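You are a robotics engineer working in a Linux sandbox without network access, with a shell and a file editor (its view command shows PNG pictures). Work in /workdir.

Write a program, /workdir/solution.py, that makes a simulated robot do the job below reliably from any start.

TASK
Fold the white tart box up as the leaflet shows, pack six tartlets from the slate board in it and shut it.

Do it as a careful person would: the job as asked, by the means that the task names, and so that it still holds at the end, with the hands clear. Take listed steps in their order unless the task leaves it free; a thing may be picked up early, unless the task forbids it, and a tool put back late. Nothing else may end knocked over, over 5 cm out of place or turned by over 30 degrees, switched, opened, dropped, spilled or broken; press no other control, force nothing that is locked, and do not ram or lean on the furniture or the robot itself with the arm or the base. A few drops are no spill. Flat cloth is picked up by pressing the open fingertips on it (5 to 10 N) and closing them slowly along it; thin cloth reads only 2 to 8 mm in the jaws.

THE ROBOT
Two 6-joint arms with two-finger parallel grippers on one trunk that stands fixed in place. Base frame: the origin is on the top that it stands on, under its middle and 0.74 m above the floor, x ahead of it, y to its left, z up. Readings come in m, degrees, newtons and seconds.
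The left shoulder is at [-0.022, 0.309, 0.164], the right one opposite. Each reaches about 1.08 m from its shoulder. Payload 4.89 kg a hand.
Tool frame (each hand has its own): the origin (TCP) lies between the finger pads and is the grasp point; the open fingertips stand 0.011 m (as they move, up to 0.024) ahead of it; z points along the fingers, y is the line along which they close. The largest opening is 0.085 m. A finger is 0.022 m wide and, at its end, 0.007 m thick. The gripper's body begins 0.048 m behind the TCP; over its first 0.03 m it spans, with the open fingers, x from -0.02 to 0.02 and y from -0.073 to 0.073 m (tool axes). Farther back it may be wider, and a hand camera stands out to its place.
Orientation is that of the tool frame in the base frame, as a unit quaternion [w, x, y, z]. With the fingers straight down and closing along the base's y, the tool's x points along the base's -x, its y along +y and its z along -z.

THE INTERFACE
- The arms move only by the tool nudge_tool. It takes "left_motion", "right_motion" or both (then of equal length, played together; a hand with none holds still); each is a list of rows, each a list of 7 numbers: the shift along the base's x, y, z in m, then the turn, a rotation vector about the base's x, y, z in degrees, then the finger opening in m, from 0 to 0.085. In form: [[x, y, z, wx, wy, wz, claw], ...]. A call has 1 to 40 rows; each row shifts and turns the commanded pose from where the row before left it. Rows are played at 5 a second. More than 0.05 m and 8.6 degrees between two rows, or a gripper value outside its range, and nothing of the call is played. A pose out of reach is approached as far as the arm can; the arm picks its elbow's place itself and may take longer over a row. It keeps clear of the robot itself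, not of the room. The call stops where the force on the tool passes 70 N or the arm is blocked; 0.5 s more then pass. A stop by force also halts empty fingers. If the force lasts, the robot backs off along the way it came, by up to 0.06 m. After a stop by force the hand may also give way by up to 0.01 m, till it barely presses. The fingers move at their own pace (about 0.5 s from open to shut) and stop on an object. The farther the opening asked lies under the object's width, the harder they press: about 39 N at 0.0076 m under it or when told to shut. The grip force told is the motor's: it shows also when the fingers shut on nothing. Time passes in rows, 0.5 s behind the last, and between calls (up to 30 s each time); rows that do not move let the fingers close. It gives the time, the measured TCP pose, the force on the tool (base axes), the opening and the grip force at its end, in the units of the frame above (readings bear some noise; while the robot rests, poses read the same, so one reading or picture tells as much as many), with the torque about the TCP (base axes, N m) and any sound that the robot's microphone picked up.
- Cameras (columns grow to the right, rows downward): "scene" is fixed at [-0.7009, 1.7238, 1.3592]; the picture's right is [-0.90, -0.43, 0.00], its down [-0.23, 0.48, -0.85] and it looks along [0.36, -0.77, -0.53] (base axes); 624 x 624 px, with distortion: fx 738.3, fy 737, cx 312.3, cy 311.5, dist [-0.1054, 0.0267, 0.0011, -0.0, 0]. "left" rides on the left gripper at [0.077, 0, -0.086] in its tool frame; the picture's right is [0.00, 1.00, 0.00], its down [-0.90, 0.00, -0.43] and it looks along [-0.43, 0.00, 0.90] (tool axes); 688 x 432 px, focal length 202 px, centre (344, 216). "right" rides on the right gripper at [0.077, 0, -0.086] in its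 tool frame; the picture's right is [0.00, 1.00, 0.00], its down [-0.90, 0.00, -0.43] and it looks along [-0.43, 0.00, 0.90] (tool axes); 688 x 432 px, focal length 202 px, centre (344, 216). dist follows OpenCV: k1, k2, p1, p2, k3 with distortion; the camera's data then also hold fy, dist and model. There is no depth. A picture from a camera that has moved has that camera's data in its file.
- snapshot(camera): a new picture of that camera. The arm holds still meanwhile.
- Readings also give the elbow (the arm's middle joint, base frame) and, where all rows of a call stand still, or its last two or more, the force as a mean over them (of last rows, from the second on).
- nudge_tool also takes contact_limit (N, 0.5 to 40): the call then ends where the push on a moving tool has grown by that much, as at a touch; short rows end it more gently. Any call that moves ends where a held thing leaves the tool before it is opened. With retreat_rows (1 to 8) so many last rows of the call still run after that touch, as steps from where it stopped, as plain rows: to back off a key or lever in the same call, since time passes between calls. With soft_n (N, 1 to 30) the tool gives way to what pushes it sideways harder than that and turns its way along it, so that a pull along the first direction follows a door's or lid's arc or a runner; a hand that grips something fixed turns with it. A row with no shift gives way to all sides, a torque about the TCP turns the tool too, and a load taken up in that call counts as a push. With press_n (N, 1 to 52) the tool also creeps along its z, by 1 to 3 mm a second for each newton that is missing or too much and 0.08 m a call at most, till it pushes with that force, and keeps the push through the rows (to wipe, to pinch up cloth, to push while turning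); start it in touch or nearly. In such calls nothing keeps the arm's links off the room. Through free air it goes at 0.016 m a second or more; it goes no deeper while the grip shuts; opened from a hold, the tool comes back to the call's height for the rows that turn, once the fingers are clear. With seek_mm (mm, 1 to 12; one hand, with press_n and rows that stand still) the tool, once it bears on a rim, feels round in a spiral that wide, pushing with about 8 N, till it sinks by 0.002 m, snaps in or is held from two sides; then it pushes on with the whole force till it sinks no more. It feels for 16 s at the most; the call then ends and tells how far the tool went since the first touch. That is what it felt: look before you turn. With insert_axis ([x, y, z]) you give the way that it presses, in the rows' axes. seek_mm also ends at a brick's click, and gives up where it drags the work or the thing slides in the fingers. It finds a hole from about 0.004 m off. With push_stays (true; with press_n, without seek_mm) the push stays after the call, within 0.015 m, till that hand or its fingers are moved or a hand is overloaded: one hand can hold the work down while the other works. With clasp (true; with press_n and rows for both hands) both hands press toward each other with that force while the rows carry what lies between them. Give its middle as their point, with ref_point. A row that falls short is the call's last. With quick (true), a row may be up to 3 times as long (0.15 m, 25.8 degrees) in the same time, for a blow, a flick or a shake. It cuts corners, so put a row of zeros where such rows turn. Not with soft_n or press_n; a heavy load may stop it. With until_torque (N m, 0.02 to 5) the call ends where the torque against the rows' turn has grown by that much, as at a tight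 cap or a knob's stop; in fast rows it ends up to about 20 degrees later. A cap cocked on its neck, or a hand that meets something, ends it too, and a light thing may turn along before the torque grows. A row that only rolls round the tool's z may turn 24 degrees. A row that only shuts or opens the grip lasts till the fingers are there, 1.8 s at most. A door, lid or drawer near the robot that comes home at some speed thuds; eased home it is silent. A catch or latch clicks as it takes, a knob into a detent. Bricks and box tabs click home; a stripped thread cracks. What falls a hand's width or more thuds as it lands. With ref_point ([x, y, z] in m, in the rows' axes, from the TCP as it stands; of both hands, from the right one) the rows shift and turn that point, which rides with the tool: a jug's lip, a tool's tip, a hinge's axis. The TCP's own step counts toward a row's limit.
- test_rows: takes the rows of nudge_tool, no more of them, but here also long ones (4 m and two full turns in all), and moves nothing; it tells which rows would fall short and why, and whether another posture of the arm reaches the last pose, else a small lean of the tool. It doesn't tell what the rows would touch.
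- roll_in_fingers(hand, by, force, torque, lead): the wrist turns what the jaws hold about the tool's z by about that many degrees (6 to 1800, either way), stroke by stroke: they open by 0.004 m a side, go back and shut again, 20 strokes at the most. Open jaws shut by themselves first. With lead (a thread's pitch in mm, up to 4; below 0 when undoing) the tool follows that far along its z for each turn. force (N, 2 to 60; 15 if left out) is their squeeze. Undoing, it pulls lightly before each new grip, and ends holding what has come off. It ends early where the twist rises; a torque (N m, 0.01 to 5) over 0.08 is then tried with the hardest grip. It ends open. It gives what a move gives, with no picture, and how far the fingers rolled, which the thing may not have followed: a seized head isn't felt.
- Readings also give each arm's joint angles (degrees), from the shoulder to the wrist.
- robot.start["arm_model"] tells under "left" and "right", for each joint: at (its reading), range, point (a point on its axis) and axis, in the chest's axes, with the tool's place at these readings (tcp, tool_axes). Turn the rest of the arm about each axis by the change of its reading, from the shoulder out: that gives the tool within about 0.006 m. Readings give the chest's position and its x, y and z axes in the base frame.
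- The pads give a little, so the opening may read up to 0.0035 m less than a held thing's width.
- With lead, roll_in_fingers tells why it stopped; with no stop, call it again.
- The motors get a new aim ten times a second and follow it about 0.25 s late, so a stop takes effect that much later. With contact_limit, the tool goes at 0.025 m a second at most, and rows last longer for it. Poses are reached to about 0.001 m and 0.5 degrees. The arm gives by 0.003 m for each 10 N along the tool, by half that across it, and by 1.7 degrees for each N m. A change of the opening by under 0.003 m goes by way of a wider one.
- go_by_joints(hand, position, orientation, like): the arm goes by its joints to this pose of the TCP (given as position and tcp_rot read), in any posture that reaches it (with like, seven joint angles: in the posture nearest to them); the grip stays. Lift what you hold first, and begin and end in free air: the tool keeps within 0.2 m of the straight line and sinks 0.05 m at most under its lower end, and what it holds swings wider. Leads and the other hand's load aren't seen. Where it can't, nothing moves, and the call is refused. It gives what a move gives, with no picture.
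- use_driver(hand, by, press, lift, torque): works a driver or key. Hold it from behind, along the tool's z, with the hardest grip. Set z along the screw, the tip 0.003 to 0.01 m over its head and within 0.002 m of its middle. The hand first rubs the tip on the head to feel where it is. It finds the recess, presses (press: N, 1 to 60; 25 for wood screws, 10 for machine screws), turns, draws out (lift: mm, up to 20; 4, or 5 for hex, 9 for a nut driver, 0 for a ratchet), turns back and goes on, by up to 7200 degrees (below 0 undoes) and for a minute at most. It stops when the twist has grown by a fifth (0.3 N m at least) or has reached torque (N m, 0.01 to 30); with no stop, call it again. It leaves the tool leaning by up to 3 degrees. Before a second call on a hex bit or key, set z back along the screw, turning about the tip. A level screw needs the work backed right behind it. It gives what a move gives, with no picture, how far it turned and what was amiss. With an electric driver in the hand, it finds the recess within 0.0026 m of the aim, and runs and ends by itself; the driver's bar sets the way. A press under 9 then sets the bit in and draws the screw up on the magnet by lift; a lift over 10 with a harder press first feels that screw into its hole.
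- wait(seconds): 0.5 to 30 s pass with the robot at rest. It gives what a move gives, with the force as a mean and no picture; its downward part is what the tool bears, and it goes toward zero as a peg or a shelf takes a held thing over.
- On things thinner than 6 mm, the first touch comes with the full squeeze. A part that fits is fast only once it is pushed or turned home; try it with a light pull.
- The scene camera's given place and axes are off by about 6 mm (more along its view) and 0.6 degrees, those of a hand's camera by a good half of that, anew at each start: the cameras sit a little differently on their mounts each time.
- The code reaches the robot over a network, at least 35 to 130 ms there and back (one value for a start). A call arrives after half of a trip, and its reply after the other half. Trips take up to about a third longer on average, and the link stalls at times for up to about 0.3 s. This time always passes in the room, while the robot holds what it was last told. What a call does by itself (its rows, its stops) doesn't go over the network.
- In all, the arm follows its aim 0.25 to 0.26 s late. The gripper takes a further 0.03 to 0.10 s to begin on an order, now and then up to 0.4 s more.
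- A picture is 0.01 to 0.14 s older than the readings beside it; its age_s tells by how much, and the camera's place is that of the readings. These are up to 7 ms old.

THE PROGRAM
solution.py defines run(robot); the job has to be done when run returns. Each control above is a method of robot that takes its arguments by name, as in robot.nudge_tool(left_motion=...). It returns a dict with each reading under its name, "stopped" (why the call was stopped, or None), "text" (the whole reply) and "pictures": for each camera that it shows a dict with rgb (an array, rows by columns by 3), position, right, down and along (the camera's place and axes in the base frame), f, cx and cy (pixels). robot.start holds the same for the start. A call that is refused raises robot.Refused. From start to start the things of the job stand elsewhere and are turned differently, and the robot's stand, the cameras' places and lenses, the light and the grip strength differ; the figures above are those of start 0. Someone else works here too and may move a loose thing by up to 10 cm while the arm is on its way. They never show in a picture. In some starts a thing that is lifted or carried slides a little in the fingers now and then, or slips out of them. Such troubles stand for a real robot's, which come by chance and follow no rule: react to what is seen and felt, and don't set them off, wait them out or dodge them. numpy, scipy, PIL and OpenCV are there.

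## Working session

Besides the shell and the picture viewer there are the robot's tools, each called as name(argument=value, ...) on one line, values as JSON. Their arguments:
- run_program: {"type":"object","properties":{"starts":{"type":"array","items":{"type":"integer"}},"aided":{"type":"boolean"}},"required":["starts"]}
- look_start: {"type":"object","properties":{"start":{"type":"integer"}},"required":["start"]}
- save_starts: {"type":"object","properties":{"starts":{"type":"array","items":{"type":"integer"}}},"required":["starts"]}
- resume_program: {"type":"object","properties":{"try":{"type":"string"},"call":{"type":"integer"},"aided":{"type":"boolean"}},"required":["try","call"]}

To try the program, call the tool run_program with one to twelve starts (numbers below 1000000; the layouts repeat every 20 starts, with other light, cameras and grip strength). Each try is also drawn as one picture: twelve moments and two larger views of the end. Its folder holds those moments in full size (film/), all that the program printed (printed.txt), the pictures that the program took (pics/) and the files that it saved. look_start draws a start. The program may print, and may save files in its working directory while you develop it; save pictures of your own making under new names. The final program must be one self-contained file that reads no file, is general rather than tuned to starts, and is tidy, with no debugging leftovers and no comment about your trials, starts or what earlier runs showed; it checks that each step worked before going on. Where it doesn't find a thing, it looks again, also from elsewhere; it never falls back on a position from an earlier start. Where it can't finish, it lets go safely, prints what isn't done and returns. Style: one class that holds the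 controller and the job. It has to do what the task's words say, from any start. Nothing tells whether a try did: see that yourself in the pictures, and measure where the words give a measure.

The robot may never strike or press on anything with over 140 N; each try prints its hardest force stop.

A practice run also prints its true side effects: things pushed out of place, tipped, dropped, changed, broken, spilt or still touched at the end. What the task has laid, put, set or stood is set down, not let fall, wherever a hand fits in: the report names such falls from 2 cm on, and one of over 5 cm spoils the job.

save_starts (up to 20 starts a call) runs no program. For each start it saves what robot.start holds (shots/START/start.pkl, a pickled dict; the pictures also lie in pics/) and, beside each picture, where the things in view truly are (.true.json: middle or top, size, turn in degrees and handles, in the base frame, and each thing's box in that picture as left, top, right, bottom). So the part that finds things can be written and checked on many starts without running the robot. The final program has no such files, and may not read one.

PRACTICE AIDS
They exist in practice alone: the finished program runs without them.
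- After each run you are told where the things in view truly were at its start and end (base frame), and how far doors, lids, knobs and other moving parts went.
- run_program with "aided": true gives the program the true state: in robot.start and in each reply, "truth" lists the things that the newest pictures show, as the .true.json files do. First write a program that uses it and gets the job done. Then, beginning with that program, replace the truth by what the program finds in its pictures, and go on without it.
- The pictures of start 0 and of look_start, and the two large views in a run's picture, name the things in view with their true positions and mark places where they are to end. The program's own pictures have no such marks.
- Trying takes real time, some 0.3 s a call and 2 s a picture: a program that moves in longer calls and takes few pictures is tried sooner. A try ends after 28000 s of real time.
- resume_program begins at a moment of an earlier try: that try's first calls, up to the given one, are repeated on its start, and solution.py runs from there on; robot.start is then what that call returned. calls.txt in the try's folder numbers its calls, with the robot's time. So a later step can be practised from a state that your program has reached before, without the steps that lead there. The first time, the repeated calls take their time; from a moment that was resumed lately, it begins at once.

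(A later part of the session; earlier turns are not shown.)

run_program(starts=[203,205,209,214,207,219,212,216], aided=true)

```text
start 203: the program ran to its end; ended at 905 s after 535 calls; force stops 0; side effects: none; picture: runs/078_start203/film.png
truly, at the start (base frame, m): white tart box middle [0.054, 0.173, 0.002], turned 10.0 degrees; tartlet middle [0.081, -0.132, 0.021], turned 16.0 degrees; tartlet middle [0.157, -0.116, 0.021], turned 110.0 degrees; tartlet middle [0.174, -0.194, 0.021], turned 157.0 degrees; tartlet middle [0.098, -0.211, 0.021], turned 63.0 degrees; tartlet middle [0.022, -0.227, 0.021], turned -31.0 degrees; tartlet middle [0.005, -0.149, 0.021], turned -78.0 degrees; tart box leaflet middle [0.38, 0.124, 0.133], turned -96.0 degrees; white tart box right front ear middle [0.2, 0.089, 0.002], turned to -0.0 degrees (shut 90.0, open 0.0); white tart box right side middle [0.182, 0.195, 0.002], turned to 0.0 degrees (shut 90.0, open 0.0)
truly, at the end (base frame, m): white tart box middle [0.157, 0.016, 0.002], turned 6.0 degrees; tartlet middle [0.081, -0.133, 0.021], turned 16.0 degrees; white tart box inside top [0.157, 0.018, 0.003], turned 6.0 degrees; tartlet middle [0.157, -0.116, 0.021], turned 110.0 degrees; tartlet middle [0.174, -0.194, 0.021], turned 157.0 degrees; tartlet middle [0.098, -0.211, 0.021], turned 63.0 degrees; tartlet middle [0.022, -0.227, 0.021], turned -31.0 degrees; tartlet middle [0.005, -0.149, 0.021], turned -78.0 degrees; tart box leaflet middle [0.388, 0.123, 0.133], turned -96.0 degrees; white tart box right lid wing middle [0.247, 0.218, 0.051], turned to 59.0 degrees (shut 90.0, open 0.0); white tart box left lid wing middle [0.018, 0.2, 0.037], turned to -0.8 degrees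 (shut 90.0, open 0.0); white tart box right back ear middle [0.23, 0.109, 0.024], turned to 75.6 degrees (shut 90.0, open 0.0); white tart box left back ear middle [0.068, 0.088, 0.024], turned to 84.3 degrees (shut 90.0, open 0.0); white tart box right side middle [0.263, 0.027, 0.024], turned to 89.0 degrees (shut 90.0, open 0.0); white tart box lid middle [0.137, 0.21, 0.036], turned to 26.6 degrees (shut 90.0, open 0.0); white tart box lid flap middle [0.128, 0.296, 0.067], turned to -38.2 degrees (shut 90.0, open 0.0)
truly, parts that move: white tart box right front ear turns from 90 (shut) to 0 (open) degrees: -0 at the start, -14.7 to 161.6 on the way, 89.6 at the end; white tart box right side turns from 90 (shut) to 0 (open) degrees: 0 at the start, 0 to 141.5 on the way, 89 at the end; white tart box right back ear turns from 90 (shut) to 0 (open) degrees: 0 at the start, -14.7 to 157.5 on the way, 75.6 at the end; white tart box front wall turns from 90 (shut) to 0 (open) degrees: -0 at the start, -0.1 to 90.7 on the way, 89.4 at the end; white tart box wall top turns from 90 (shut) to 0 (open) degrees: -0 at the start, -0 to 95.1 on the way, 83.8 at the end; white tart box right lid wing turns from 90 (shut) to 0 (open) degrees: 0 at the start, -1.2 to 111.9 on the way, 59 at the end; white tart box back wall turns from 90 (shut) to 0 (open) degrees: -0 at the start, -0.8 to 10.1 on the way, 8 at the end; white tart box inner wall turns from 90 (shut) to 0 (open) degrees: 0 at the start, -0.1 to 123.7 on the way, 95.2 at the end
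call 312 Trouble in rolling the front wall: the tabs do not click.
call 377 Trouble in rolling the front wall: the inner wall does not go down.
call 477 Trouble in raising the back wall and lid: the lid has not come up.
call 531 Trouble in folding in the wings: a wing does not fold.
Not done: folding in the wings, folding in the flap, packing the tartlets, shutting the box.
1661 s real

start 205: the program ran to its end; ended at 628 s after 355 calls; force stops 2, the hardest at 82 N; side effects: none; picture: runs/078_start205/film.png
truly, at the start (base frame, m): white tart box middle [0.198, -0.152, 0.002], turned -148.0 degrees; tartlet middle [0.135, 0.16, 0.021], turned 17.0 degrees; white tart box inside top [0.199, -0.153, 0.003], turned -148.0 degrees; tartlet middle [0.244, 0.183, 0.021], turned 64.0 degrees; tartlet middle [0.115, 0.27, 0.021], turned -124.0 degrees; tartlet middle [0.179, 0.227, 0.021], turned -30.0 degrees; tartlet middle [0.2, 0.117, 0.021], turned 111.0 degrees; white tart box left side middle [0.307, -0.083, 0.002], turned to 0.0 degrees (shut 90.0, open 0.0); white tart box left front ear middle [0.25, 0.008, 0.002], turned to -0.0 degrees (shut 90.0, open 0.0); white tart box left back ear middle [0.363, -0.17, 0.002], turned to 0.0 degrees (shut 90.0, open 0.0); white tart box left lid wing middle [0.409, -0.262, 0.002], turned to 0.0 degrees (shut 90.0, open 0.0); slate board middle [0.157, 0.194, 0.006], turned -124.0 degrees
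truly, at the end (base frame, m): white tart box middle [0.166, -0.041, 0.002], turned -178.0 degrees; tartlet middle [0.135, 0.16, 0.021], turned 17.0 degrees; white tart box inside top [0.166, -0.042, 0.003], turned -178.0 degrees; tartlet middle [0.07, 0.204, 0.021], turned -77.0 degrees; tartlet middle [0.244, 0.183, 0.021], turned 64.0 degrees; tartlet middle [0.115, 0.27, 0.021], turned -124.0 degrees; tartlet middle [0.179, 0.227, 0.021], turned -30.0 degrees; tartlet middle [0.2, 0.117, 0.021], turned 111.0 degrees; white tart box left lid wing middle [0.292, -0.234, 0.045], turned to 1.4 degrees (shut 90.0, open 0.0); white tart box lid flap middle [0.176, -0.325, 0.076], turned to 0.0 degrees (shut 90.0, open 0.0); white tart box lid middle [0.173, -0.236, 0.044], turned to -2.1 degrees (shut 90.0, open 0.0); white tart box left back ear middle [0.251, -0.118, 0.024], turned to 84.1 degrees (shut 90.0, open 0.0); white tart box left side middle [0.273, -0.037, 0.024], turned to 89.0 degrees (shut 90.0, open 0.0); white tart box back wall middle [0.17, -0.143, 0.01], turned to 21.8 degrees (shut 90.0, open 0.0); white tart box right lid wing middle [0.054, -0.243, 0.045], turned to 0.2 degrees (shut 90.0, open 0.0); white tart box right back ear middle [0.088, -0.124, 0.024], turned to 84.3 degrees (shut 90.0, open 0.0)
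truly, parts that move: white tart box left side turns from 90 (shut) to 0 (open) degrees: 0 at the start, 0 to 141.1 on the way, 89 at the end; white tart box left front ear turns from 90 (shut) to 0 (open) degrees: -0 at the start, -14 to 162.2 on the way, 89.6 at the end; white tart box left back ear turns from 90 (shut) to 0 (open) degrees: 0 at the start, -14 to 155.9 on the way, 84.1 at the end; white tart box left lid wing turns from 90 (shut) to 0 (open) degrees: 0 at the start, 0 to 2.1 on the way, 1.4 at the end; white tart box back wall turns from 90 (shut) to 0 (open) degrees: -0 at the start, -0.6 to 21.8 on the way, 21.8 at the end; white tart box lid turns from 90 (shut) to 0 (open) degrees: -0 at the start, -2.1 to 10.1 on the way, -2.1 at the end; white tart box right back ear turns from 90 (shut) to 0 (open) degrees: 0 at the start, -13.9 to 155.8 on the way, 84.3 at the end; white tart box front wall turns from 90 (shut) to 0 (open) degrees: -0 at the start, -0.1 to 91.3 on the way, 89.4 at the end
call 344 Trouble in raising the back wall and lid: the lid has not come up.
call 349 Trouble in raising the back wall and lid: an arm was stopped on its way.
call 352 Trouble in raising the back wall and lid: an arm was stopped on its way.
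Not done: raising the back wall and lid, folding in the wings, folding in the flap, packing the tartlets, shutting the box.
1094 s real

start 209: the program ran to its end; ended at 644 s after 358 calls; force stops 2, the hardest at 102 N; side effects: none; picture: runs/078_start209/film.png
truly, at the start (base frame, m): white tart box middle [0.058, -0.185, 0.002], turned 167.0 degrees; tartlet middle [0.137, 0.137, 0.021], turned -165.0 degrees; white tart box inside top [0.057, -0.187, 0.003], turned 167.0 degrees; tartlet middle [0.045, 0.2, 0.021], turned -24.0 degrees; tartlet middle [0.06, 0.121, 0.021], turned -71.0 degrees; tartlet middle [0.213, 0.152, 0.021], turned 101.0 degrees; tartlet middle [0.197, 0.23, 0.021], turned 148.0 degrees; tartlet middle [0.121, 0.215, 0.021], turned -118.0 degrees; white tart box left front ear middle [0.208, -0.111, 0.002], turned to -0.0 degrees (shut 90.0, open 0.0)
truly, at the end (base frame, m): white tart box middle [0.168, -0.041, 0.002], turned -178.0 degrees; tartlet middle [0.137, 0.137, 0.021], turned -165.0 degrees; white tart box inside top [0.168, -0.043, 0.003], turned -178.0 degrees; tartlet middle [0.045, 0.2, 0.021], turned -24.0 degrees; tartlet middle [0.06, 0.121, 0.021], turned -71.0 degrees; tartlet middle [0.213, 0.152, 0.021], turned 101.0 degrees; tartlet middle [0.197, 0.23, 0.021], turned 148.0 degrees; tartlet middle [0.121, 0.215, 0.021], turned -118.0 degrees; white tart box left lid wing middle [0.296, -0.234, 0.045], turned to 1.4 degrees (shut 90.0, open 0.0); white tart box lid flap middle [0.18, -0.326, 0.076], turned to 0.0 degrees (shut 90.0, open 0.0); white tart box lid middle [0.176, -0.237, 0.044], turned to -2.1 degrees (shut 90.0, open 0.0); white tart box left back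 ear middle [0.253, -0.118, 0.024], turned to 84.5 degrees (shut 90.0, open 0.0); white tart box left side middle [0.275, -0.037, 0.024], turned to 89.3 degrees (shut 90.0, open 0.0); white tart box back wall middle [0.172, -0.144, 0.01], turned to 21.7 degrees (shut 90.0, open 0.0); white tart box right lid wing middle [0.057, -0.244, 0.045], turned to 0.2 degrees (shut 90.0, open 0.0); white tart box right back ear middle [0.09, -0.126, 0.024], turned to 83.6 degrees (shut 90.0, open 0.0)
truly, parts that move: white tart box left front ear turns from 90 (shut) to 0 (open) degrees: -0 at the start, -11.1 to 161.7 on the way, 89.6 at the end; white tart box left side turns from 90 (shut) to 0 (open) degrees: 0 at the start, 0 to 139.8 on the way, 89.3 at the end; white tart box left back ear turns from 90 (shut) to 0 (open) degrees: 0 at the start, -11.1 to 157.2 on the way, 84.5 at the end; white tart box front wall turns from 90 (shut) to 0 (open) degrees: -0 at the start, -0.1 to 90.7 on the way, 89.4 at the end; white tart box wall top turns from 90 (shut) to 0 (open) degrees: -0 at the start, -0 to 91.4 on the way, 85.3 at the end; white tart box inner wall turns from 90 (shut) to 0 (open) degrees: 0 at the start, -0.2 to 123.2 on the way, 93.8 at the end; white tart box back wall turns from 90 (shut) to 0 (open) degrees: -0 at the start, -0.7 to 21.7 on the way, 21.7 at the end; white tart box right front ear turns from 90 (shut) to 0 (open) degrees: -0 at the start, -17.6 to 158.8 on the way, 89.6 at the end
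call 347 Trouble in raising the back wall and lid: the lid has not come up.
call 352 Trouble in raising the back wall and lid: an arm was stopped on its way.
call 355 Trouble in raising the back wall and lid: an arm was stopped on its way.
Not done: raising the back wall and lid, folding in the wings, folding in the flap, packing the tartlets, shutting the box.
1095 s real

start 214: the program ran to its end; ended at 616 s after 349 calls; force stops 0; side effects: none; picture: runs/078_start214/film.png
truly, at the start (base frame, m): white tart box middle [0.064, 0.187, 0.002], turned 5.0 degrees; tartlet middle [0.253, -0.142, 0.021], turned -142.0 degrees; tartlet middle [0.31, -0.238, 0.021], turned 77.0 degrees; tartlet middle [0.329, -0.16, 0.021], turned 124.0 degrees; tartlet middle [0.158, -0.202, 0.021], turned -95.0 degrees; tartlet middle [0.177, -0.124, 0.021], turned -48.0 degrees; tartlet middle [0.234, -0.22, 0.021], turned 171.0 degrees; tart box leaflet middle [0.397, 0.228, 0.133], turned -92.0 degrees; slate board middle [0.243, -0.181, 0.006], turned 77.0 degrees; white tart box right front ear middle [0.202, 0.091, 0.002], turned to -0.0 degrees (shut 90.0, open 0.0); white tart box right side middle [0.193, 0.198, 0.002], turned to 0.0 degrees (shut 90.0, open 0.0)
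truly, at the end (base frame, m): white tart box middle [0.191, -0.012, 0.043], turned 14.0 degrees; tartlet middle [0.253, -0.142, 0.021], turned -142.0 degrees; white tart box inside top [0.191, -0.009, 0.043], turned 14.0 degrees; tartlet middle [0.31, -0.238, 0.021], turned 77.0 degrees; tartlet middle [0.329, -0.16, 0.021], turned 124.0 degrees; tartlet middle [0.158, -0.202, 0.021], turned -95.0 degrees; tartlet middle [0.234, -0.22, 0.021], turned 171.0 degrees; tart box leaflet middle [0.398, 0.228, 0.133], turned -92.0 degrees; white tart box right side middle [0.292, 0.025, 0.063], turned to 89.3 degrees (shut 90.0, open 0.0); white tart box right lid wing middle [0.25, 0.204, 0.018], turned to 67.8 degrees (shut 90.0, open 0.0); white tart box right back ear middle [0.251, 0.087, 0.021], turned to 83.3 degrees (shut 90.0, open 0.0); white tart box left lid wing middle [0.029, 0.149, 0.002], turned to 0.1 degrees (shut 90.0, open 0.0); white tart box wall top middle [0.202, -0.055, 0.122], turned to 86.9 degrees (shut 90.0, open 0.0); white tart box left back ear middle [0.093, 0.047, 0.021], turned to 83.6 degrees (shut 90.0, open 0.0); white tart box inner wall middle [0.204, -0.063, 0.101], turned to 92.2 degrees (shut 90.0, open 0.0); white tart box front wall middle [0.206, -0.069, 0.104], turned to 89.3 degrees (shut 90.0, open 0.0)
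truly, parts that move: white tart box right front ear turns from 90 (shut) to 0 (open) degrees: -0 at the start, -18.3 to 161.6 on the way, 89.6 at the end; white tart box right side turns from 90 (shut) to 0 (open) degrees: 0 at the start, 0 to 142.6 on the way, 89.3 at the end; white tart box right back ear turns from 90 (shut) to 0 (open) degrees: 0 at the start, -18.3 to 155.2 on the way, 83.3 at the end; white tart box front wall turns from 90 (shut) to 0 (open) degrees: -0 at the start, -0.1 to 90.8 on the way, 89.3 at the end; white tart box right lid wing turns from 90 (shut) to 0 (open) degrees: 0 at the start, -1.1 to 120.4 on the way, 67.8 at the end; white tart box wall top turns from 90 (shut) to 0 (open) degrees: -0 at the start, -0 to 92 on the way, 86.9 at the end; white tart box back wall turns from 90 (shut) to 0 (open) degrees: -0 at the start, -0.7 to 72.6 on the way, 72.1 at the end; white tart box inner wall turns from 90 (shut) to 0 (open) degrees: 0 at the start, -0.2 to 123.4 on the way, 92.2 at the end
call 345 Trouble in folding in the wings: a wing does not fold.
Not done: folding in the wings, folding in the flap, packing the tartlets, shutting the box.
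1105 s real

start 207: the program ran to its end; ended at 642 s after 358 calls; force stops 2, the hardest at 99 N; side effects: none; picture: runs/078_start207/film.png
truly, at the start (base frame, m): white tart box middle [0.221, -0.149, 0.002], turned 168.0 degrees; tartlet middle [0.084, 0.201, 0.021], turned -36.0 degrees; white tart box inside top [0.221, -0.151, 0.003], turned 168.0 degrees; tartlet middle [0.162, 0.2, 0.021], turned -130.0 degrees; tartlet middle [0.083, 0.121, 0.021], turned -83.0 degrees; tartlet middle [0.239, 0.12, 0.021], turned 89.0 degrees; tartlet middle [0.24, 0.2, 0.021], turned 136.0 degrees; tartlet middle [0.161, 0.12, 0.021], turned -177.0 degrees; white tart box left front ear middle [0.369, -0.071, 0.002], turned to -0.0 degrees (shut 90.0, open 0.0); white tart box inner wall middle [0.253, 0.003, 0.002], turned to 0.0 degrees (shut 90.0, open 0.0); white tart box wall top middle [0.248, -0.022, 0.002], turned to -0.0 degrees (shut 90.0, open 0.0); white tart box left side middle [0.347, -0.176, 0.002], turned to 0.0 degrees (shut 90.0, open 0.0); white tart box front wall middle [0.243, -0.047, 0.002], turned to -0.0 degrees (shut 90.0, open 0.0)
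truly, at the end (base frame, m): white tart box middle [0.165, -0.042, 0.002], turned -178.0 degrees; tartlet middle [0.084, 0.201, 0.021], turned -36.0 degrees; white tart box inside top [0.165, -0.043, 0.003], turned -178.0 degrees; tartlet middle [0.162, 0.2, 0.021], turned -130.0 degrees; tartlet middle [0.083, 0.121, 0.021], turned -83.0 degrees; tartlet middle [0.239, 0.12, 0.021], turned 89.0 degrees; tartlet middle [0.24, 0.2, 0.021], turned 136.0 degrees; tartlet middle [0.161, 0.12, 0.021], turned -177.0 degrees; white tart box left lid wing middle [0.292, -0.235, 0.045], turned to 1.4 degrees (shut 90.0, open 0.0); white tart box lid flap middle [0.176, -0.326, 0.076], turned to 0.0 degrees (shut 90.0, open 0.0); white tart box left back ear middle [0.25, -0.119, 0.024], turned to 84.2 degrees (shut 90.0, open 0.0); white tart box lid middle [0.173, -0.237, 0.044], turned to -2.1 degrees (shut 90.0, open 0.0); white tart box left side middle [0.272, -0.038, 0.024], turned to 89.1 degrees (shut 90.0, open 0.0); white tart box back wall middle [0.169, -0.144, 0.01], turned to 21.6 degrees (shut 90.0, open 0.0); white tart box right lid wing middle [0.054, -0.244, 0.045], turned to 0.1 degrees (shut 90.0, open 0.0); white tart box right back ear middle [0.087, -0.125, 0.024], turned to 84.7 degrees (shut 90.0, open 0.0)
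truly, parts that move: white tart box left front ear turns from 90 (shut) to 0 (open) degrees: -0 at the start, -12.3 to 161.7 on the way, 89.6 at the end; white tart box inner wall turns from 90 (shut) to 0 (open) degrees: 0 at the start, -0.1 to 123.7 on the way, 95.2 at the end; white tart box wall top turns from 90 (shut) to 0 (open) degrees: -0 at the start, -0 to 90.5 on the way, 83.8 at the end; white tart box left side turns from 90 (shut) to 0 (open) degrees: 0 at the start, 0 to 140.3 on the way, 89.1 at the end; white tart box front wall turns from 90 (shut) to 0 (open) degrees: -0 at the start, -0.1 to 91.1 on the way, 89.4 at the end; white tart box left back ear turns from 90 (shut) to 0 (open) degrees: 0 at the start, -12.3 to 155.8 on the way, 84.2 at the end; white tart box back wall turns from 90 (shut) to 0 (open) degrees: -0 at the start, -0.8 to 21.6 on the way, 21.6 at the end; white tart box left lid wing turns from 90 (shut) to 0 (open) degrees: 0 at the start, 0 to 2.3 on the way, 1.4 at the end
call 347 Trouble in raising the back wall and lid: the lid has not come up.
call 352 Trouble in raising the back wall and lid: an arm was stopped on its way.
call 355 Trouble in raising the back wall and lid: an arm was stopped on its way.
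Not done: raising the back wall and lid, folding in the wings, folding in the flap, packing the tartlets, shutting the box.
1221 s real

start 219: the program ran to its end; ended at 984 s after 555 calls; force stops 0; side effects: none; picture: runs/078_start219/film.png
truly, at the start (base frame, m): white tart box middle [0.153, 0.152, 0.002], turned -4.0 degrees; white tart box inside top [0.153, 0.154, 0.003], turned -4.0 degrees; tartlet middle [0.189, -0.106, 0.021], turned 97.0 degrees; tartlet middle [0.11, -0.185, 0.021], turned 50.0 degrees; tartlet middle [0.032, -0.183, 0.021], turned -44.0 degrees; tartlet middle [0.112, -0.105, 0.021], turned 3.0 degrees; tartlet middle [0.034, -0.103, 0.021], turned -91.0 degrees; tart box leaflet middle [0.415, 0.105, 0.133], turned -92.0 degrees; white tart box right front ear middle [0.275, 0.038, 0.002], turned to -0.0 degrees (shut 90.0, open 0.0); white tart box right side middle [0.282, 0.144, 0.002], turned to 0.0 degrees (shut 90.0, open 0.0); white tart box right back ear middle [0.288, 0.248, 0.002], turned to 0.0 degrees (shut 90.0, open 0.0); white tart box wall top middle [0.144, 0.022, 0.002], turned to -0.0 degrees (shut 90.0, open 0.0); white tart box front wall middle [0.146, 0.048, 0.002], turned to -0.0 degrees (shut 90.0, open 0.0); white tart box inner wall middle [0.143, -0.003, 0.002], turned to 0.0 degrees (shut 90.0, open 0.0)
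truly, at the end (base frame, m): white tart box wall top middle [0.161, -0.038, 0.047], turned to 85.8 degrees (shut 90.0, open 0.0); white tart box back wall middle [0.164, 0.123, 0.024], turned to 87.3 degrees (shut 90.0, open 0.0); white tart box lid flap middle [0.162, -0.03, 0.027], turned to 86.3 degrees (shut 90.0, open 0.0); white tart box inner wall middle [0.161, -0.034, 0.025], turned to 93.3 degrees (shut 90.0, open 0.0); white tart box front wall middle [0.161, -0.041, 0.024], turned to 89.4 degrees (shut 90.0, open 0.0); white tart box lid middle [0.163, 0.047, 0.046], turned to 93.2 degrees (shut 90.0, open 0.0); white tart box left side middle [0.056, 0.042, 0.024], turned to 89.7 degrees (shut 90.0, open 0.0); white tart box right side middle [0.27, 0.038, 0.024], turned to 89.3 degrees (shut 90.0, open 0.0); slate board middle [0.111, -0.146, 0.006], turned -92.0 degrees; tart box leaflet middle [0.415, 0.105, 0.133], turned -92.0 degrees
truly, parts that move: white tart box right front ear turns from 90 (shut) to 0 (open) degrees: -0 at the start, -11.6 to 161.8 on the way, 89.6 at the end; white tart box right side turns from 90 (shut) to 0 (open) degrees: 0 at the start, 0 to 140 on the way, 89.3 at the end; white tart box right back ear turns from 90 (shut) to 0 (open) degrees: 0 at the start, -11.5 to 156.4 on the way, 89.3 at the end; white tart box wall top turns from 90 (shut) to 0 (open) degrees: -0 at the start, -0 to 90.5 on the way, 85.8 at the end; white tart box front wall turns from 90 (shut) to 0 (open) degrees: -0 at the start, -0.1 to 90.8 on the way, 89.4 at the end; white tart box inner wall turns from 90 (shut) to 0 (open) degrees: 0 at the start, -0.2 to 123.5 on the way, 93.3 at the end; white tart box back wall turns from 90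 (shut) to 0 (open) degrees: -0 at the start, -8.6 to 90.5 on the way, 87.3 at the end; white tart box right lid wing turns from 90 (shut) to 0 (open) degrees: 0 at the start, -0.1 to 172 on the way, 97.1 at the end
The box is folded, packed with six tartlets and shut.
1817 s real

start 212: the program ran to its end; ended at 960 s after 567 calls; force stops 0; side effects: none; picture: runs/078_start212/film.png
truly, at the start (base frame, m): white tart box middle [0.183, 0.138, 0.002], turned 10.0 degrees; tartlet middle [0.212, -0.113, 0.021], turned 120.0 degrees; white tart box inside top [0.183, 0.14, 0.003], turned 10.0 degrees; tartlet middle [0.242, -0.187, 0.021], turned 167.0 degrees; tartlet middle [0.17, -0.217, 0.021], turned 73.0 degrees; tart box leaflet middle [0.465, 0.075, 0.133], turned -89.0 degrees; white tart box right front ear middle [0.329, 0.056, 0.002], turned to -0.0 degrees (shut 90.0, open 0.0); white tart box inner wall middle [0.211, -0.015, 0.002], turned to 0.0 degrees (shut 90.0, open 0.0); white tart box right side middle [0.31, 0.161, 0.002], turned to 0.0 degrees (shut 90.0, open 0.0); white tart box wall top middle [0.206, 0.01, 0.002], turned to -0.0 degrees (shut 90.0, open 0.0); white tart box front wall middle [0.202, 0.035, 0.002], turned to -0.0 degrees (shut 90.0, open 0.0); slate board middle [0.155, -0.18, 0.006], turned -68.0 degrees
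truly, at the end (base frame, m): white tart box middle [0.161, 0.042, 0.002], turned -2.0 degrees; white tart box inside top [0.161, 0.044, 0.003], turned -2.0 degrees; white tart box wall top middle [0.158, -0.037, 0.047], turned to 85.0 degrees (shut 90.0, open 0.0); white tart box back wall middle [0.164, 0.125, 0.024], turned to 87.2 degrees (shut 90.0, open 0.0); white tart box lid flap middle [0.158, -0.028, 0.029], turned to 86.8 degrees (shut 90.0, open 0.0); white tart box inner wall middle [0.158, -0.033, 0.025], turned to 94.0 degrees (shut 90.0, open 0.0); white tart box front wall middle [0.158, -0.04, 0.024], turned to 89.4 degrees (shut 90.0, open 0.0); white tart box lid middle [0.161, 0.049, 0.047], turned to 92.7 degrees (shut 90.0, open 0.0); white tart box left lid wing middle [0.063, 0.05, 0.03], turned to 103.3 degrees (shut 90.0, open 0.0); white tart box left side middle [0.054, 0.046, 0.024], turned to 89.9 degrees (shut 90.0, open 0.0); white tart box right side middle [0.268, 0.038, 0.024], turned to 89.2 degrees (shut 90.0, open 0.0); slate board middle [0.155, -0.182, 0.006], turned -69.0 degrees; tart box leaflet middle [0.465, 0.075, 0.133], turned -89.0 degrees
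truly, parts that move: white tart box right front ear turns from 90 (shut) to 0 (open) degrees: -0 at the start, -11.7 to 162.1 on the way, 89.6 at the end; white tart box inner wall turns from 90 (shut) to 0 (open) degrees: 0 at the start, -0.2 to 123.7 on the way, 94 at the end; white tart box right side turns from 90 (shut) to 0 (open) degrees: 0 at the start, 0 to 140 on the way, 89.2 at the end; white tart box wall top turns from 90 (shut) to 0 (open) degrees: -0 at the start, -0 to 90.6 on the way, 85 at the end; white tart box front wall turns from 90 (shut) to 0 (open) degrees: -0 at the start, -0.1 to 91.1 on the way, 89.4 at the end; white tart box right back ear turns from 90 (shut) to 0 (open) degrees: 0 at the start, -11.7 to 156.4 on the way, 89.4 at the end; white tart box back wall turns from 90 (shut) to 0 (open) degrees: -0 at the start, -1.1 to 90.5 on the way, 87.2 at the end; white tart box right lid wing turns from 90 (shut) to 0 (open) degrees: 0 at the start, -0.2 to 172 on the way, 96.4 at the end
The box is folded, packed with six tartlets and shut.
2024 s real

start 216: the program ran to its end; ended at 1002 s after 562 calls; force stops 0; side effects: none; picture: runs/078_start216/film.png
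truly, at the start (base frame, m): white tart box middle [0.177, 0.167, 0.002], turned -9.0 degrees; tartlet middle [0.25, -0.234, 0.021], turned 64.0 degrees; white tart box inside top [0.177, 0.169, 0.003], turned -9.0 degrees; tartlet middle [0.204, -0.3, 0.021], turned 111.0 degrees; tartlet middle [0.14, -0.256, 0.021], turned 17.0 degrees; tartlet middle [0.185, -0.19, 0.021], turned -30.0 degrees; tartlet middle [0.076, -0.212, 0.021], turned -77.0 degrees; tartlet middle [0.121, -0.146, 0.021], turned -124.0 degrees; tart box leaflet middle [0.489, 0.089, 0.133], turned -82.0 degrees; white tart box right front ear middle [0.286, 0.041, 0.002], turned to -0.0 degrees (shut 90.0, open 0.0); white tart box right side middle [0.304, 0.146, 0.002], turned to 0.0 degrees (shut 90.0, open 0.0); white tart box right back ear middle [0.321, 0.248, 0.002], turned to 0.0 degrees (shut 90.0, open 0.0); white tart box inner wall middle [0.151, 0.014, 0.002], turned to 0.0 degrees (shut 90.0, open 0.0); white tart box wall top middle [0.155, 0.039, 0.002], turned to -0.0 degrees (shut 90.0, open 0.0); white tart box front wall middle [0.16, 0.064, 0.002], turned to -0.0 degrees (shut 90.0, open 0.0)
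truly, at the end (base frame, m): white tart box inside top [0.159, 0.045, 0.003], turned 0.0 degrees; white tart box wall top middle [0.159, -0.036, 0.047], turned to 84.8 degrees (shut 90.0, open 0.0); white tart box back wall middle [0.16, 0.126, 0.024], turned to 87.2 degrees (shut 90.0, open 0.0); white tart box lid flap middle [0.159, -0.027, 0.029], turned to 86.7 degrees (shut 90.0, open 0.0); white tart box inner wall middle [0.159, -0.032, 0.025], turned to 94.4 degrees (shut 90.0, open 0.0); white tart box front wall middle [0.158, -0.039, 0.024], turned to 89.4 degrees (shut 90.0, open 0.0); white tart box lid middle [0.159, 0.05, 0.047], turned to 92.7 degrees (shut 90.0, open 0.0); white tart box left side middle [0.053, 0.044, 0.024], turned to 91.3 degrees (shut 90.0, open 0.0); white tart box right side middle [0.266, 0.042, 0.024], turned to 89.2 degrees (shut 90.0, open 0.0); slate board middle [0.163, -0.223, 0.006], turned -124.0 degrees; tart box leaflet middle [0.489, 0.089, 0.133], turned -82.0 degrees
truly, parts that move: white tart box right front ear turns from 90 (shut) to 0 (open) degrees: -0 at the start, -15.7 to 161 on the way, 90 at the end; white tart box right side turns from 90 (shut) to 0 (open) degrees: 0 at the start, 0 to 141.7 on the way, 89.2 at the end; white tart box right back ear turns from 90 (shut) to 0 (open) degrees: 0 at the start, -15.6 to 155.1 on the way, 87.9 at the end; white tart box inner wall turns from 90 (shut) to 0 (open) degrees: 0 at the start, -0.3 to 124.7 on the way, 94.4 at the end; white tart box wall top turns from 90 (shut) to 0 (open) degrees: -0 at the start, -0 to 90.7 on the way, 84.8 at the end; white tart box front wall turns from 90 (shut) to 0 (open) degrees: -0 at the start, -0.1 to 90.9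 on the way, 89.4 at the end; white tart box back wall turns from 90 (shut) to 0 (open) degrees: -0 at the start, -0.7 to 90.5 on the way, 87.2 at the end; white tart box right lid wing turns from 90 (shut) to 0 (open) degrees: 0 at the start, -0.2 to 172 on the way, 96.5 at the end
The box is folded, packed with six tartlets and shut.
2220 s real
```

```bash
cd /workdir; cat > dev/lg.sh <<'E'
#!/bin/bash
# lg.sh run from to width
awk "/$2/{f=1} f{print} f&&/${3:-TROUBLE}/{exit}" /workdir/runs/$1/calls.log | sed 's/!! *(.*held thing left.*/!!left/; s/!! *(.*changed by as much.*/!!touch/; s/<[a-z_]*:[0-9]*//; s/:[0-9]* / /' | cut -c1-${4:-150}
E
dev/lg.sh 078_start205 "== 6" | tail -32; dev/lg.sh 078_start205 "6 again" | head; dev/lg.sh 078_start214 "== 7" | tail -22
```

```text
== 6 raising the back wall and lid (from call 314, 542.9 s)
315 travel  f[45,-79,87] F[0,1,0] w30.0  
316 travel  f[45,-79,70] F[0,0,-1] w30.0  
   spot [135.0, 210.4, -2.7] moved [-0.6, 0.0, -0.0] err [-0.9, 1.8, 0.2] support 301
320 take_wall  f[44,-78,14] F[-1,0,0] w30.0  
321 grip  f[44,-78,13] F[0,0,0] w9.1 IW=96 box[135.9, 210.6, -2.9] 
322 carry  f[46,-78,13] F[0,0,0] w9.4 box[182.6, 75.3, 1.9] 
323 grip  f[46,-78,14] F[0,0,0] w28.4 WT=83 
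324 leave_wall  f[46,-79,84] F[0,0,0] w28.4  
325 travel  f[144,-200,231] F[-1,0,0] w60.3  
327 travel  n[-57,-78,87] F[0,0,0] w29.9  
328 travel  n[-57,-78,70] F[0,0,0] w29.9  
   spot [182.1, 74.4, 2.3] moved [2.1, -0.6, 0.3] err [-0.4, -0.5, 0.3] support 240
332 take_wall  n[-57,-78,14] F[0,0,-1] w29.9  
333 grip  n[-57,-78,13] F[0,0,0] w9.8 IW=98 box[182.3, 74.1, 2.1] 
334 carry  n[-59,-79,14] F[0,0,0] w9.8 box[219.3, 61.8, -20.9] 
335 raise_lid  n[-58,-86,16] F[0,0,-1] w9.8 box[217.5, 53.3, -20.9]t27 
336 travel  f[120,132,281] F[-1,0,0] w60.3 box[217.5, 55.1, -19.6]t27 
338 raise_lid  f[159,194,89] F[0,1,0] w60.3  
340 raise_lid  f[114,195,89] F[1,0,1] w60.3  
341 grip  f[108,195,89] F[0,0,0] w9.8  
342 raise_lid  f[113,164,106] F[0,0,-2] w9.8 n[-57,-79,15] F[1,-1,1] w9.7 RW=2 RB=86 LID=10 box[221.8, 59.8, -22.1]t2 
343 raise_lid  f[124,134,152] F[1,0,0] w9.8 n[-58,-80,14] F[0,-1,0] w9.7 box[167.2, 40.8, -2.2]t1 
344 raise_lid  f[126,134,151] F[0,1,0] w0.0  
TROUBLE   File "/workdir/dev/harness.py", line 66, in g
== 6 again (from call 344, 608.3 s)
345 let_go  f[147,154,215] F[-1,0,1] w0.0 box[166.2, 40.8, -2.2] 
346 grip  n[-58,-80,16] F[0,0,0] w42.5 WT=80 
347 let_go  n[-65,-79,93] F[0,1,0] w42.5 miss35  
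348 travel  n[-65,-79,93] F[0,0,0] w42.5 miss456  
349 settle  n[63,138,211] F[1,0,0] w0.1 miss118 LID=-2 RB=84 BW=22 !!  (left hand) the force on the tool passed its limit at 78 N (the reading
TROUBLE   File "job.py", line 319, in settle
== 7 folding in the wings (from call 336, 577.2 s)
337 fold_wing  f[93,82,160] F[-6,-1,-3] w2.9 RW=114 LID=11 BW=71 box[163.7, 43.9, 0.6]t2 
338 fold_wing  f[115,84,160] F[-4,-1,-1] w2.9 RW=59 
339 grip  f[114,84,160] F[0,0,0] w24.1 box[162.0, 45.3, 1.3]t2 
340 fold_wing  f[152,110,239] F[0,-1,-1] w35.7  
341 fold_wing  f[128,103,159] F[1,0,1] w35.7  
342 fold_wing  f[108,93,161] F[15,1,0] w40.7 miss6 box[158.3, 44.7, 1.3]t2 
343 fold_wing  f[101,95,162] F[31,4,0] w42.0 miss11 RW=66 LW=-2 box[156.7, 46.3, 2.4]t2 
344 fold_wing  f[83,99,161] F[9,0,2] w35.5 miss5 RW=119 box[163.3, 50.7, 3.6]t2 
345 fold_wing  f[82,101,161] F[9,0,2] w35.4 miss4 RW=120 LW=-4 box[163.9, 51.9, 4.3]t2 
TROUBLE   File "job.py", line 947, in fold_wings
```

View /workdir/runs/078_start205/film.png

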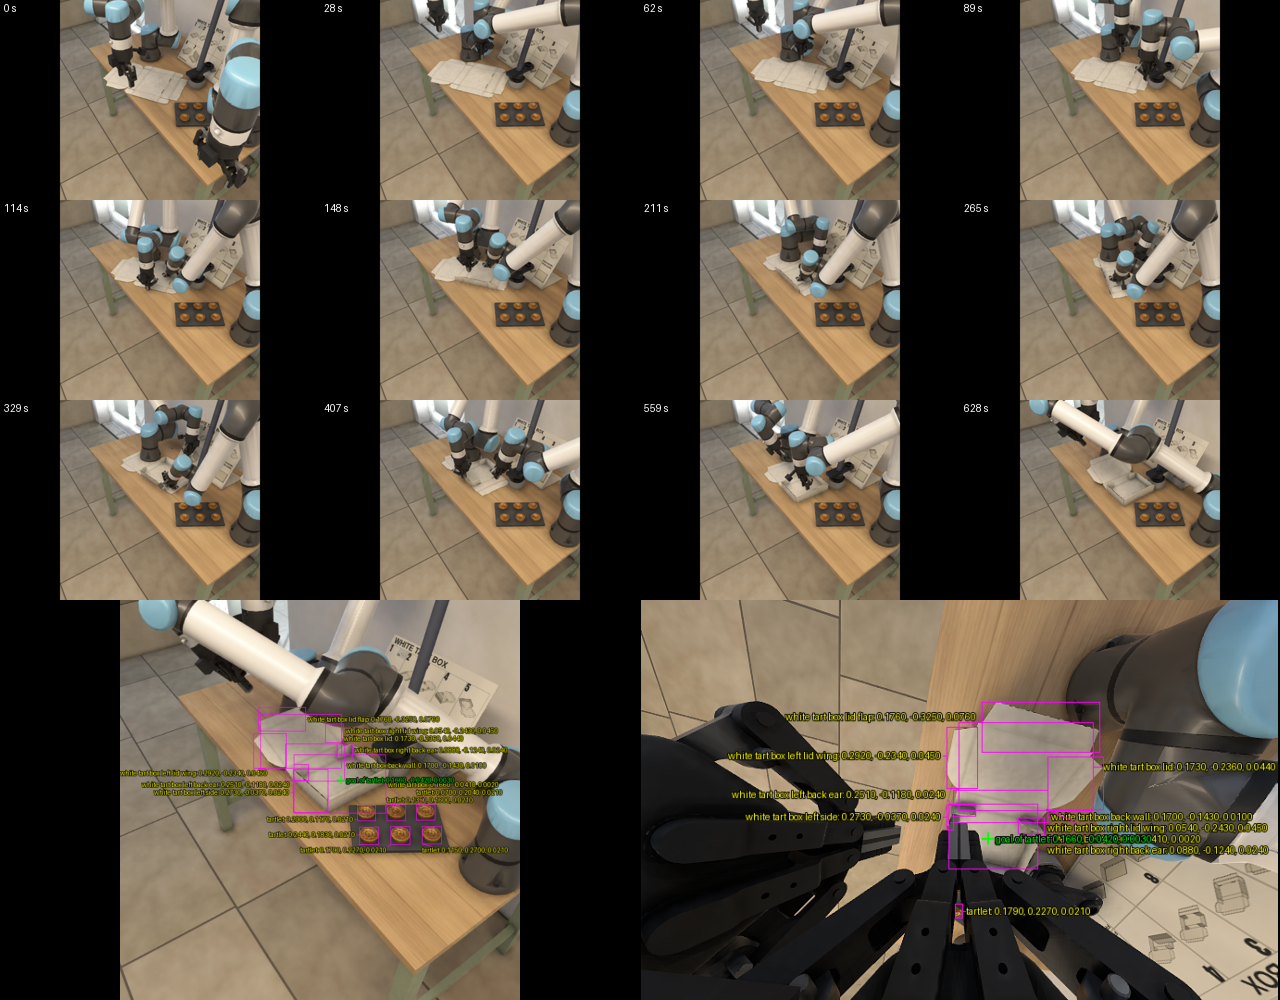

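```bash
cd /workdir; ls runs/078_start205/pics/*.png | wc -l; ls runs/078_start205/pics/*.png | tail -22 | xargs -n1 basename | tr '\n' ' '; sed -n 338,346p runs/078_start205/calls.txt | cut -c1-200; dev/lg.sh 071_start29 "== 7" "Trace" | tail -8
```

```text
73
261_right.png 262_left.png 268_right.png 269_left.png 277_right.png 278_left.png 289_right.png 290_left.png 298_right.png 299_left.png 307_right.png 308_left.png 323_right.png 324_left.png 332_right.png 333_left.png 358_right.png 359_left.png 363_right.png 364_left.png 376_right.png 377_left.png 338 592.8 s nudge_tool
339 593.6 s go_by_joints
340 595.2 s nudge_tool
341 596.8 s nudge_tool
342 601.3 s nudge_tool
343 606.7 s nudge_tool
344 608.3 s nudge_tool
345 610.1 s nudge_tool
346 611.5 s nudge_tool
303 travel  f[120,131,281] F[0,0,-1] w60.1 box[218.9, 54.5, -19.8]t27 
305 raise_lid  f[157,197,89] F[-1,0,-1] w60.1  
307 raise_lid  f[113,195,89] F[0,0,0] w60.1  
308 grip  f[108,195,88] F[0,0,0] w10.6  
309 raise_lid  f[113,164,107] F[0,1,-1] w10.1 n[-57,-79,15] F[0,-1,1] w9.6 RW=2 RB=86 LID=10 box[223.0, 59.8, -21.6]t2 
310 raise_lid  f[125,85,159] F[2,7,-3] w10.1 n[-59,-79,15] F[-1,-2,1] w9.7 RW=50 FL=-12 LID=3 box[170.3, 38.2, -4.7]t2  the right forearm leant on som
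311 raise_lid  f[126,105,160] F[1,1,-1] w0.0 RW=27 WT=78 FL=-1 LID=6 box[167.3, 41.3, -2.4]t2 
Traceback (most recent call last):
```

```bash
cd /workdir; for r in 214 219 212 216; do echo "-- $r"; dev/lg.sh 078_start$r "== 6" "== 8" 125| grep -v "spot\|travel\|take_wall\|leave_wall\|File" | tail -n +8 | cut -d' ' -f2- | sed 's/raise_lid/rl/; s/fold_wing/fw/'| head -34; done
```

```text
-- 214
grip  n[-108,195,90] F[-2,1,1] w9.0 LW=-2 IW=92 LID=-7 box[160.1, 23.4, -2.5]t27 
rl  n[-112,164,106] F[-1,1,-1] w9.5 f[45,-78,15] F[1,-1,1] w9.5 LW=1 LID=11 box[158.7, 28.7, -0.4]t2 
rl  n[-124,133,152] F[1,0,0] w9.1 f[45,-78,14] F[0,0,1] w9.5 WT=89 LID=9 box[161.1, 46.4, 0.2]t2 
rl  n[-127,132,152] F[1,1,0] w2.7 LW=-0 box[160.2, 45.7, 0.7]t2 
grip  f[45,-78,14] F[0,0,1] w28.4 WT=87 box[159.7, 44.8, 1.1]t2 
rl  f[70,30,179] F[0,1,0] w50.4 LB=87 RB=87 BW=61 
rl  f[125,133,152] F[0,0,0] w50.4  
grip  f[124,132,148] F[0,0,0] w2.7 box[158.7, 43.3, 0.4]t2 
rl  f[126,103,158] F[0,0,-1] w2.7 n[-125,102,160] F[0,0,2] w2.7 LID=13 box[161.3, 42.3, 0.2]t2 
7 folding in the wings (from call 336, 577.2 s)
fw  f[93,82,160] F[-6,-1,-3] w2.9 RW=114 LID=11 BW=71 box[163.7, 43.9, 0.6]t2 
fw  f[115,84,160] F[-4,-1,-1] w2.9 RW=59 
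grip  f[114,84,160] F[0,0,0] w24.1 box[162.0, 45.3, 1.3]t2 
fw  f[152,110,239] F[0,-1,-1] w35.7  
fw  f[128,103,159] F[1,0,1] w35.7  
fw  f[108,93,161] F[15,1,0] w40.7 miss6 box[158.3, 44.7, 1.3]t2 
fw  f[101,95,162] F[31,4,0] w42.0 miss11 RW=66 LW=-2 box[156.7, 46.3, 2.4]t2 
fw  f[83,99,161] F[9,0,2] w35.5 miss5 RW=119 box[163.3, 50.7, 3.6]t2 
fw  f[82,101,161] F[9,0,2] w35.4 miss4 RW=120 LW=-4 box[163.9, 51.9, 4.3]t2 
   self.fw(1)
   ~~~~~~~~~~~~~~^^^
   self.check(6 < self.opening(hand) < 12, "a wing does not fold")
   ~~~~~~~~~~^^^^^^^^^^^^^^^^^^^^^^^^^^^^^^^^^^^^^^^^^^^^^^^^^^^^^
   raise RuntimeError(complaint)
a wing does not fold

grip  f[82,102,165] F[2,0,1] w67.5 RW=68 LW=0 box[162.5, 44.1, 0.1]t2 
let_go  f[118,106,225] F[0,0,0] w67.5  
grip  n[-126,102,161] F[0,0,0] w36.2 LB=84 LID=0 RB=83 box[191.3, -11.7, 13.9]t31 
let_go  n[-147,109,227] F[1,-1,0] w36.2  
-- 219
grip  n[-108,194,89] F[-2,1,1] w9.1 LW=-2 LID=-6 box[159.9, 22.5, -2.2]t27 
rl  n[-113,164,105] F[0,1,-1] w9.8 f[46,-79,15] F[2,-2,0] w9.6 LW=1 WT=88 LID=11 box[158.2, 27.8, 0.0]t2 
rl  n[-124,133,152] F[-1,0,-1] w9.8 f[45,-79,14] F[-1,-1,1] w9.6 LID=9 box[160.4, 45.7, 0.2]t2 
rl  n[-126,132,152] F[1,1,0] w2.9 LW=-1 
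grip  f[45,-79,15] F[0,0,0] w28.4 WT=86 IW=94 box[160.2, 44.7, 0.7]t2 
rl  f[69,29,182] F[0,0,1] w50.4 RB=87 BW=61 
rl  f[126,134,152] F[0,0,0] w50.4  
grip  f[125,133,149] F[0,0,0] w2.9 box[159.2, 43.8, 0.1]t2 
rl  f[126,103,158] F[-3,0,-4] w2.9 n[-125,103,160] F[2,1,3] w2.9 LID=13 box[161.3, 42.3, 0.2]t2 
7 folding in the wings (from call 343, 613.6 s)
fw  f[92,82,161] F[-6,-1,-3] w3.3 RW=114 LID=11 BW=71 box[163.1, 44.1, 0.6]t2 
fw  f[114,84,160] F[-4,-1,-1] w3.3 RW=58 
grip  f[114,84,160] F[0,0,0] w24.1 box[160.7, 45.3, 1.3]t2 
fw  f[152,111,239] F[0,0,0] w35.6  
fw  f[127,103,158] F[0,0,0] w35.6  
fw  f[109,93,160] F[15,1,0] w40.6 miss6 RW=69 box[157.3, 44.7, 1.3]t2 
fw  f[101,95,162] F[28,4,0] w41.9 miss11 RW=78 LW=-2 box[156.4, 46.4, 1.9]t2 
fw  f[80,98,160] F[2,1,2] w7.7 RW=171 LW=0 box[159.3, 41.7, -0.4]t2 
fw  f[79,100,159] F[3,-1,2] w6.7 box[158.8, 42.8, 0.0]t2 
fws  f[113,96,159] F[1,-1,-1] w44.1 RW=98 box[161.3, 42.7, -0.4]t2 
fws  f[140,103,248] F[0,0,-1] w44.1 LS=90 
fws  f[55,108,212] F[-1,0,0] w44.1  
grip  f[54,107,210] F[0,0,0] w2.9  
fw  n[-94,81,162] F[-5,0,1] w3.3 LW=113 BW=73 box[163.3, 48.7, 0.9]t2 
fw  n[-115,83,162] F[-3,1,0] w3.3 LW=58 box[162.4, 46.9, 0.5]t2 
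grip  n[-115,83,162] F[-1,0,0] w24.1 FL=5 LID=8 BW=68 box[160.3, 29.1, 0.0]t3 
fw  n[-152,110,239] F[0,1,1] w36.0  
fw  n[-128,104,159] F[1,1,0] w36.0  
fw  n[-103,91,160] F[-3,0,0] w34.9 LW=91 box[162.8, 24.8, -0.1]t3 
fw  n[-91,92,160] F[-5,0,0] w33.7 LW=116 FL=7 BW=67 box[164.6, 23.3, 0.2]t3 
fw  n[-62,97,142] F[-2,-1,2] w9.9 LW=172 FL=3 LID=10 BW=70 box[164.8, 34.8, -0.1]t2 
fw  n[-61,98,142] F[-2,-1,2] w7.7 FL=1 BW=72 box[165.2, 42.2, 0.1]t2 
8 folding in the flap (from call 368, 695.2 s)
-- 212
grip  n[-108,194,89] F[-2,1,1] w10.3 LW=-2 LID=-7 box[160.5, 23.5, -2.1]t27 
rl  n[-113,165,106] F[0,0,-1] w10.3 f[45,-78,15] F[1,0,4] w9.8 LW=1 LID=11 box[158.3, 28.3, 0.4]t2 
rl  n[-123,133,151] F[0,1,-2] w10.3 f[45,-79,15] F[-1,-2,3] w9.8 LID=9 box[160.8, 44.7, 0.8]t1 
rl  n[-126,133,153] F[1,0,0] w2.8 LW=-1 
grip  f[45,-79,14] F[0,0,1] w28.3 WT=85 
rl  f[71,31,181] F[0,0,0] w50.1 LB=87 RB=87 BW=62 
rl  f[126,133,152] F[0,-2,0] w50.1  
grip  f[125,132,148] F[0,0,0] w2.8  
rl  f[126,103,157] F[-3,0,-2] w2.8 n[-125,103,159] F[3,1,3] w2.8 LID=12 BW=71 box[161.3, 42.9, 0.0]t1 
7 folding in the wings (from call 348, 594.9 s)
fw  f[92,82,161] F[-7,-1,-3] w3.2 RW=114 LID=10 BW=72 box[163.7, 43.9, 0.5]t2 
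fw  f[115,83,160] F[-5,0,-1] w3.2 RW=58 box[162.6, 44.6, 0.3]t1 
grip  f[114,83,159] F[0,0,0] w23.7 box[160.6, 45.4, 0.9]t1 
fw  f[152,110,239] F[-1,0,1] w36.5  
fw  f[128,104,160] F[0,0,0] w36.5  
fw  f[107,93,160] F[2,-1,0] w35.0 miss5 RW=78 box[158.7, 43.1, -0.0]t1 !!left
fw  f[103,94,158] F[3,0,0] w35.0 RW=84 box[158.4, 44.1, 0.4]t1 
fw  f[91,95,158] F[4,1,1] w34.5 RW=108 
fw  f[80,100,158] F[3,0,-1] w9.7 RW=167 
fw  f[79,101,157] F[4,-1,0] w6.7 RW=172 
fws  f[113,98,158] F[0,0,0] w44.9 RW=97 box[158.7, 43.1, -0.0]t1 
fws  f[141,106,248] F[1,0,0] w44.9  
fws  f[56,108,212] F[0,-1,0] w44.9  
grip  f[55,107,210] F[0,1,0] w2.7 LS=90 
fw  n[-95,81,161] F[-4,0,0] w2.8 LW=114 BW=74 box[160.2, 45.2, 0.1]t1 
fw  n[-116,83,161] F[-2,1,1] w3.3 LW=58 box[159.3, 43.7, 0.3]t1 
grip  n[-116,83,161] F[0,0,0] w24.0 FL=4 LID=8 BW=70 box[158.2, 31.2, 0.1]t2 
fw  n[-153,110,239] F[0,0,0] w36.0  
fw  n[-129,104,160] F[0,0,1] w36.0  
fw  n[-104,92,159] F[-3,0,0] w35.2 LW=90 FL=6 BW=68 box[160.8, 24.4, 0.2]t2 
fw  n[-91,93,159] F[-5,0,0] w34.0 LW=116 box[162.6, 23.6, 0.3]t2 
fw  n[-62,97,141] F[-1,-1,1] w10.0 LW=170 FL=2 LID=11 BW=72 box[158.8, 39.8, -0.1]t1 !!left
fw  n[-61,98,140] F[-1,-1,0] w9.5 box[159.7, 39.3, -0.9]t1 
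fw  n[-60,100,140] F[-2,-1,0] w7.9 LW=172 box[160.2, 44.2, -0.5]t1 
-- 216
grip  n[-110,196,90] F[-6,4,1] w10.2 LW=-2 box[168.6, 23.5, -6.2]t27 
rl  n[-112,165,106] F[0,1,-2] w10.2 f[45,-78,15] F[2,0,1] w9.6 LW=2 LB=85 box[158.7, 28.7, -0.4]t2 
rl  n[-123,134,152] F[1,2,0] w10.2 f[45,-79,14] F[-1,-2,0] w9.6 box[160.8, 45.8, 0.1]t2 
rl  n[-126,134,152] F[1,0,0] w2.7 LW=-0 box[159.7, 45.3, 0.9]t1 
grip  f[45,-79,15] F[0,0,0] w28.0 WT=86 
rl  f[71,29,177] F[-1,0,0] w49.8 LB=87 RB=87 BW=61 
rl  f[126,133,152] F[-1,-1,0] w49.8  
grip  f[125,132,150] F[0,1,0] w2.8 box[158.5, 43.1, 0.1]t2 
rl  f[125,102,158] F[-4,-1,-1] w2.8 n[-125,103,160] F[3,1,2] w2.7 LID=13 
7 folding in the wings (from call 343, 613.9 s)
fw  f[91,82,160] F[-9,-1,-2] w3.4 RW=113 LID=10 BW=72 box[161.8, 44.7, 0.7]t2 
fw  f[114,83,160] F[-6,1,-3] w3.4 RW=58 
grip  f[113,83,160] F[0,0,0] w24.0 box[158.7, 46.0, 1.1]t1 
fw  f[152,111,238] F[0,0,-1] w36.4  
fw  f[129,103,158] F[0,0,0] w36.4  
fw  f[109,94,162] F[18,4,0] w39.4 miss7 RW=64 box[156.7, 46.0, 1.1]t2 
fw  f[102,95,163] F[30,6,2] w41.1 miss13 RW=71 LW=-2 LB=89 LS=92 box[155.3, 47.0, 1.7]t2 
fw  f[80,99,160] F[3,0,2] w9.3 RW=166 LW=0 box[157.8, 43.2, -0.1]t2 
fw  f[80,100,160] F[3,0,2] w6.4 RW=172 
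fws  f[113,96,160] F[0,0,0] w45.2 RW=97 box[160.3, 43.7, -0.2]t2 
fws  f[141,104,248] F[0,0,-1] w45.2  
fws  f[55,108,211] F[0,0,0] w45.2  
grip  f[54,108,209] F[0,0,0] w2.9  
fw  n[-96,81,161] F[-8,1,2] w3.1 LW=112 FL=-2 BW=75 box[164.3, 50.3, 1.7]t2 
fw  n[-116,83,160] F[-3,2,1] w3.1 LW=58 box[163.2, 47.3, 0.8]t2 
grip  n[-116,83,161] F[-1,0,0] w23.9 FL=5 LID=8 BW=69 box[159.5, 29.9, 0.1]t3 
fw  n[-152,110,239] F[0,0,0] w36.1  
fw  n[-127,104,159] F[-1,1,-1] w36.1  
fw  n[-103,92,160] F[-3,0,1] w34.9 LW=94 FL=7 box[163.7, 24.2, 0.5]t3 
fw  n[-91,92,160] F[-5,0,0] w33.1 LW=120 box[164.7, 23.7, 0.4]t3 
fw  n[-61,97,141] F[0,-1,1] w9.7 LW=170 FL=1 LID=10 BW=72 box[161.2, 41.2, 0.1]t2 
fw  n[-61,99,142] F[-2,0,0] w8.0 LW=172 box[161.6, 44.3, 0.2]t2 
8 folding in the flap (from call 368, 695.9 s)
```

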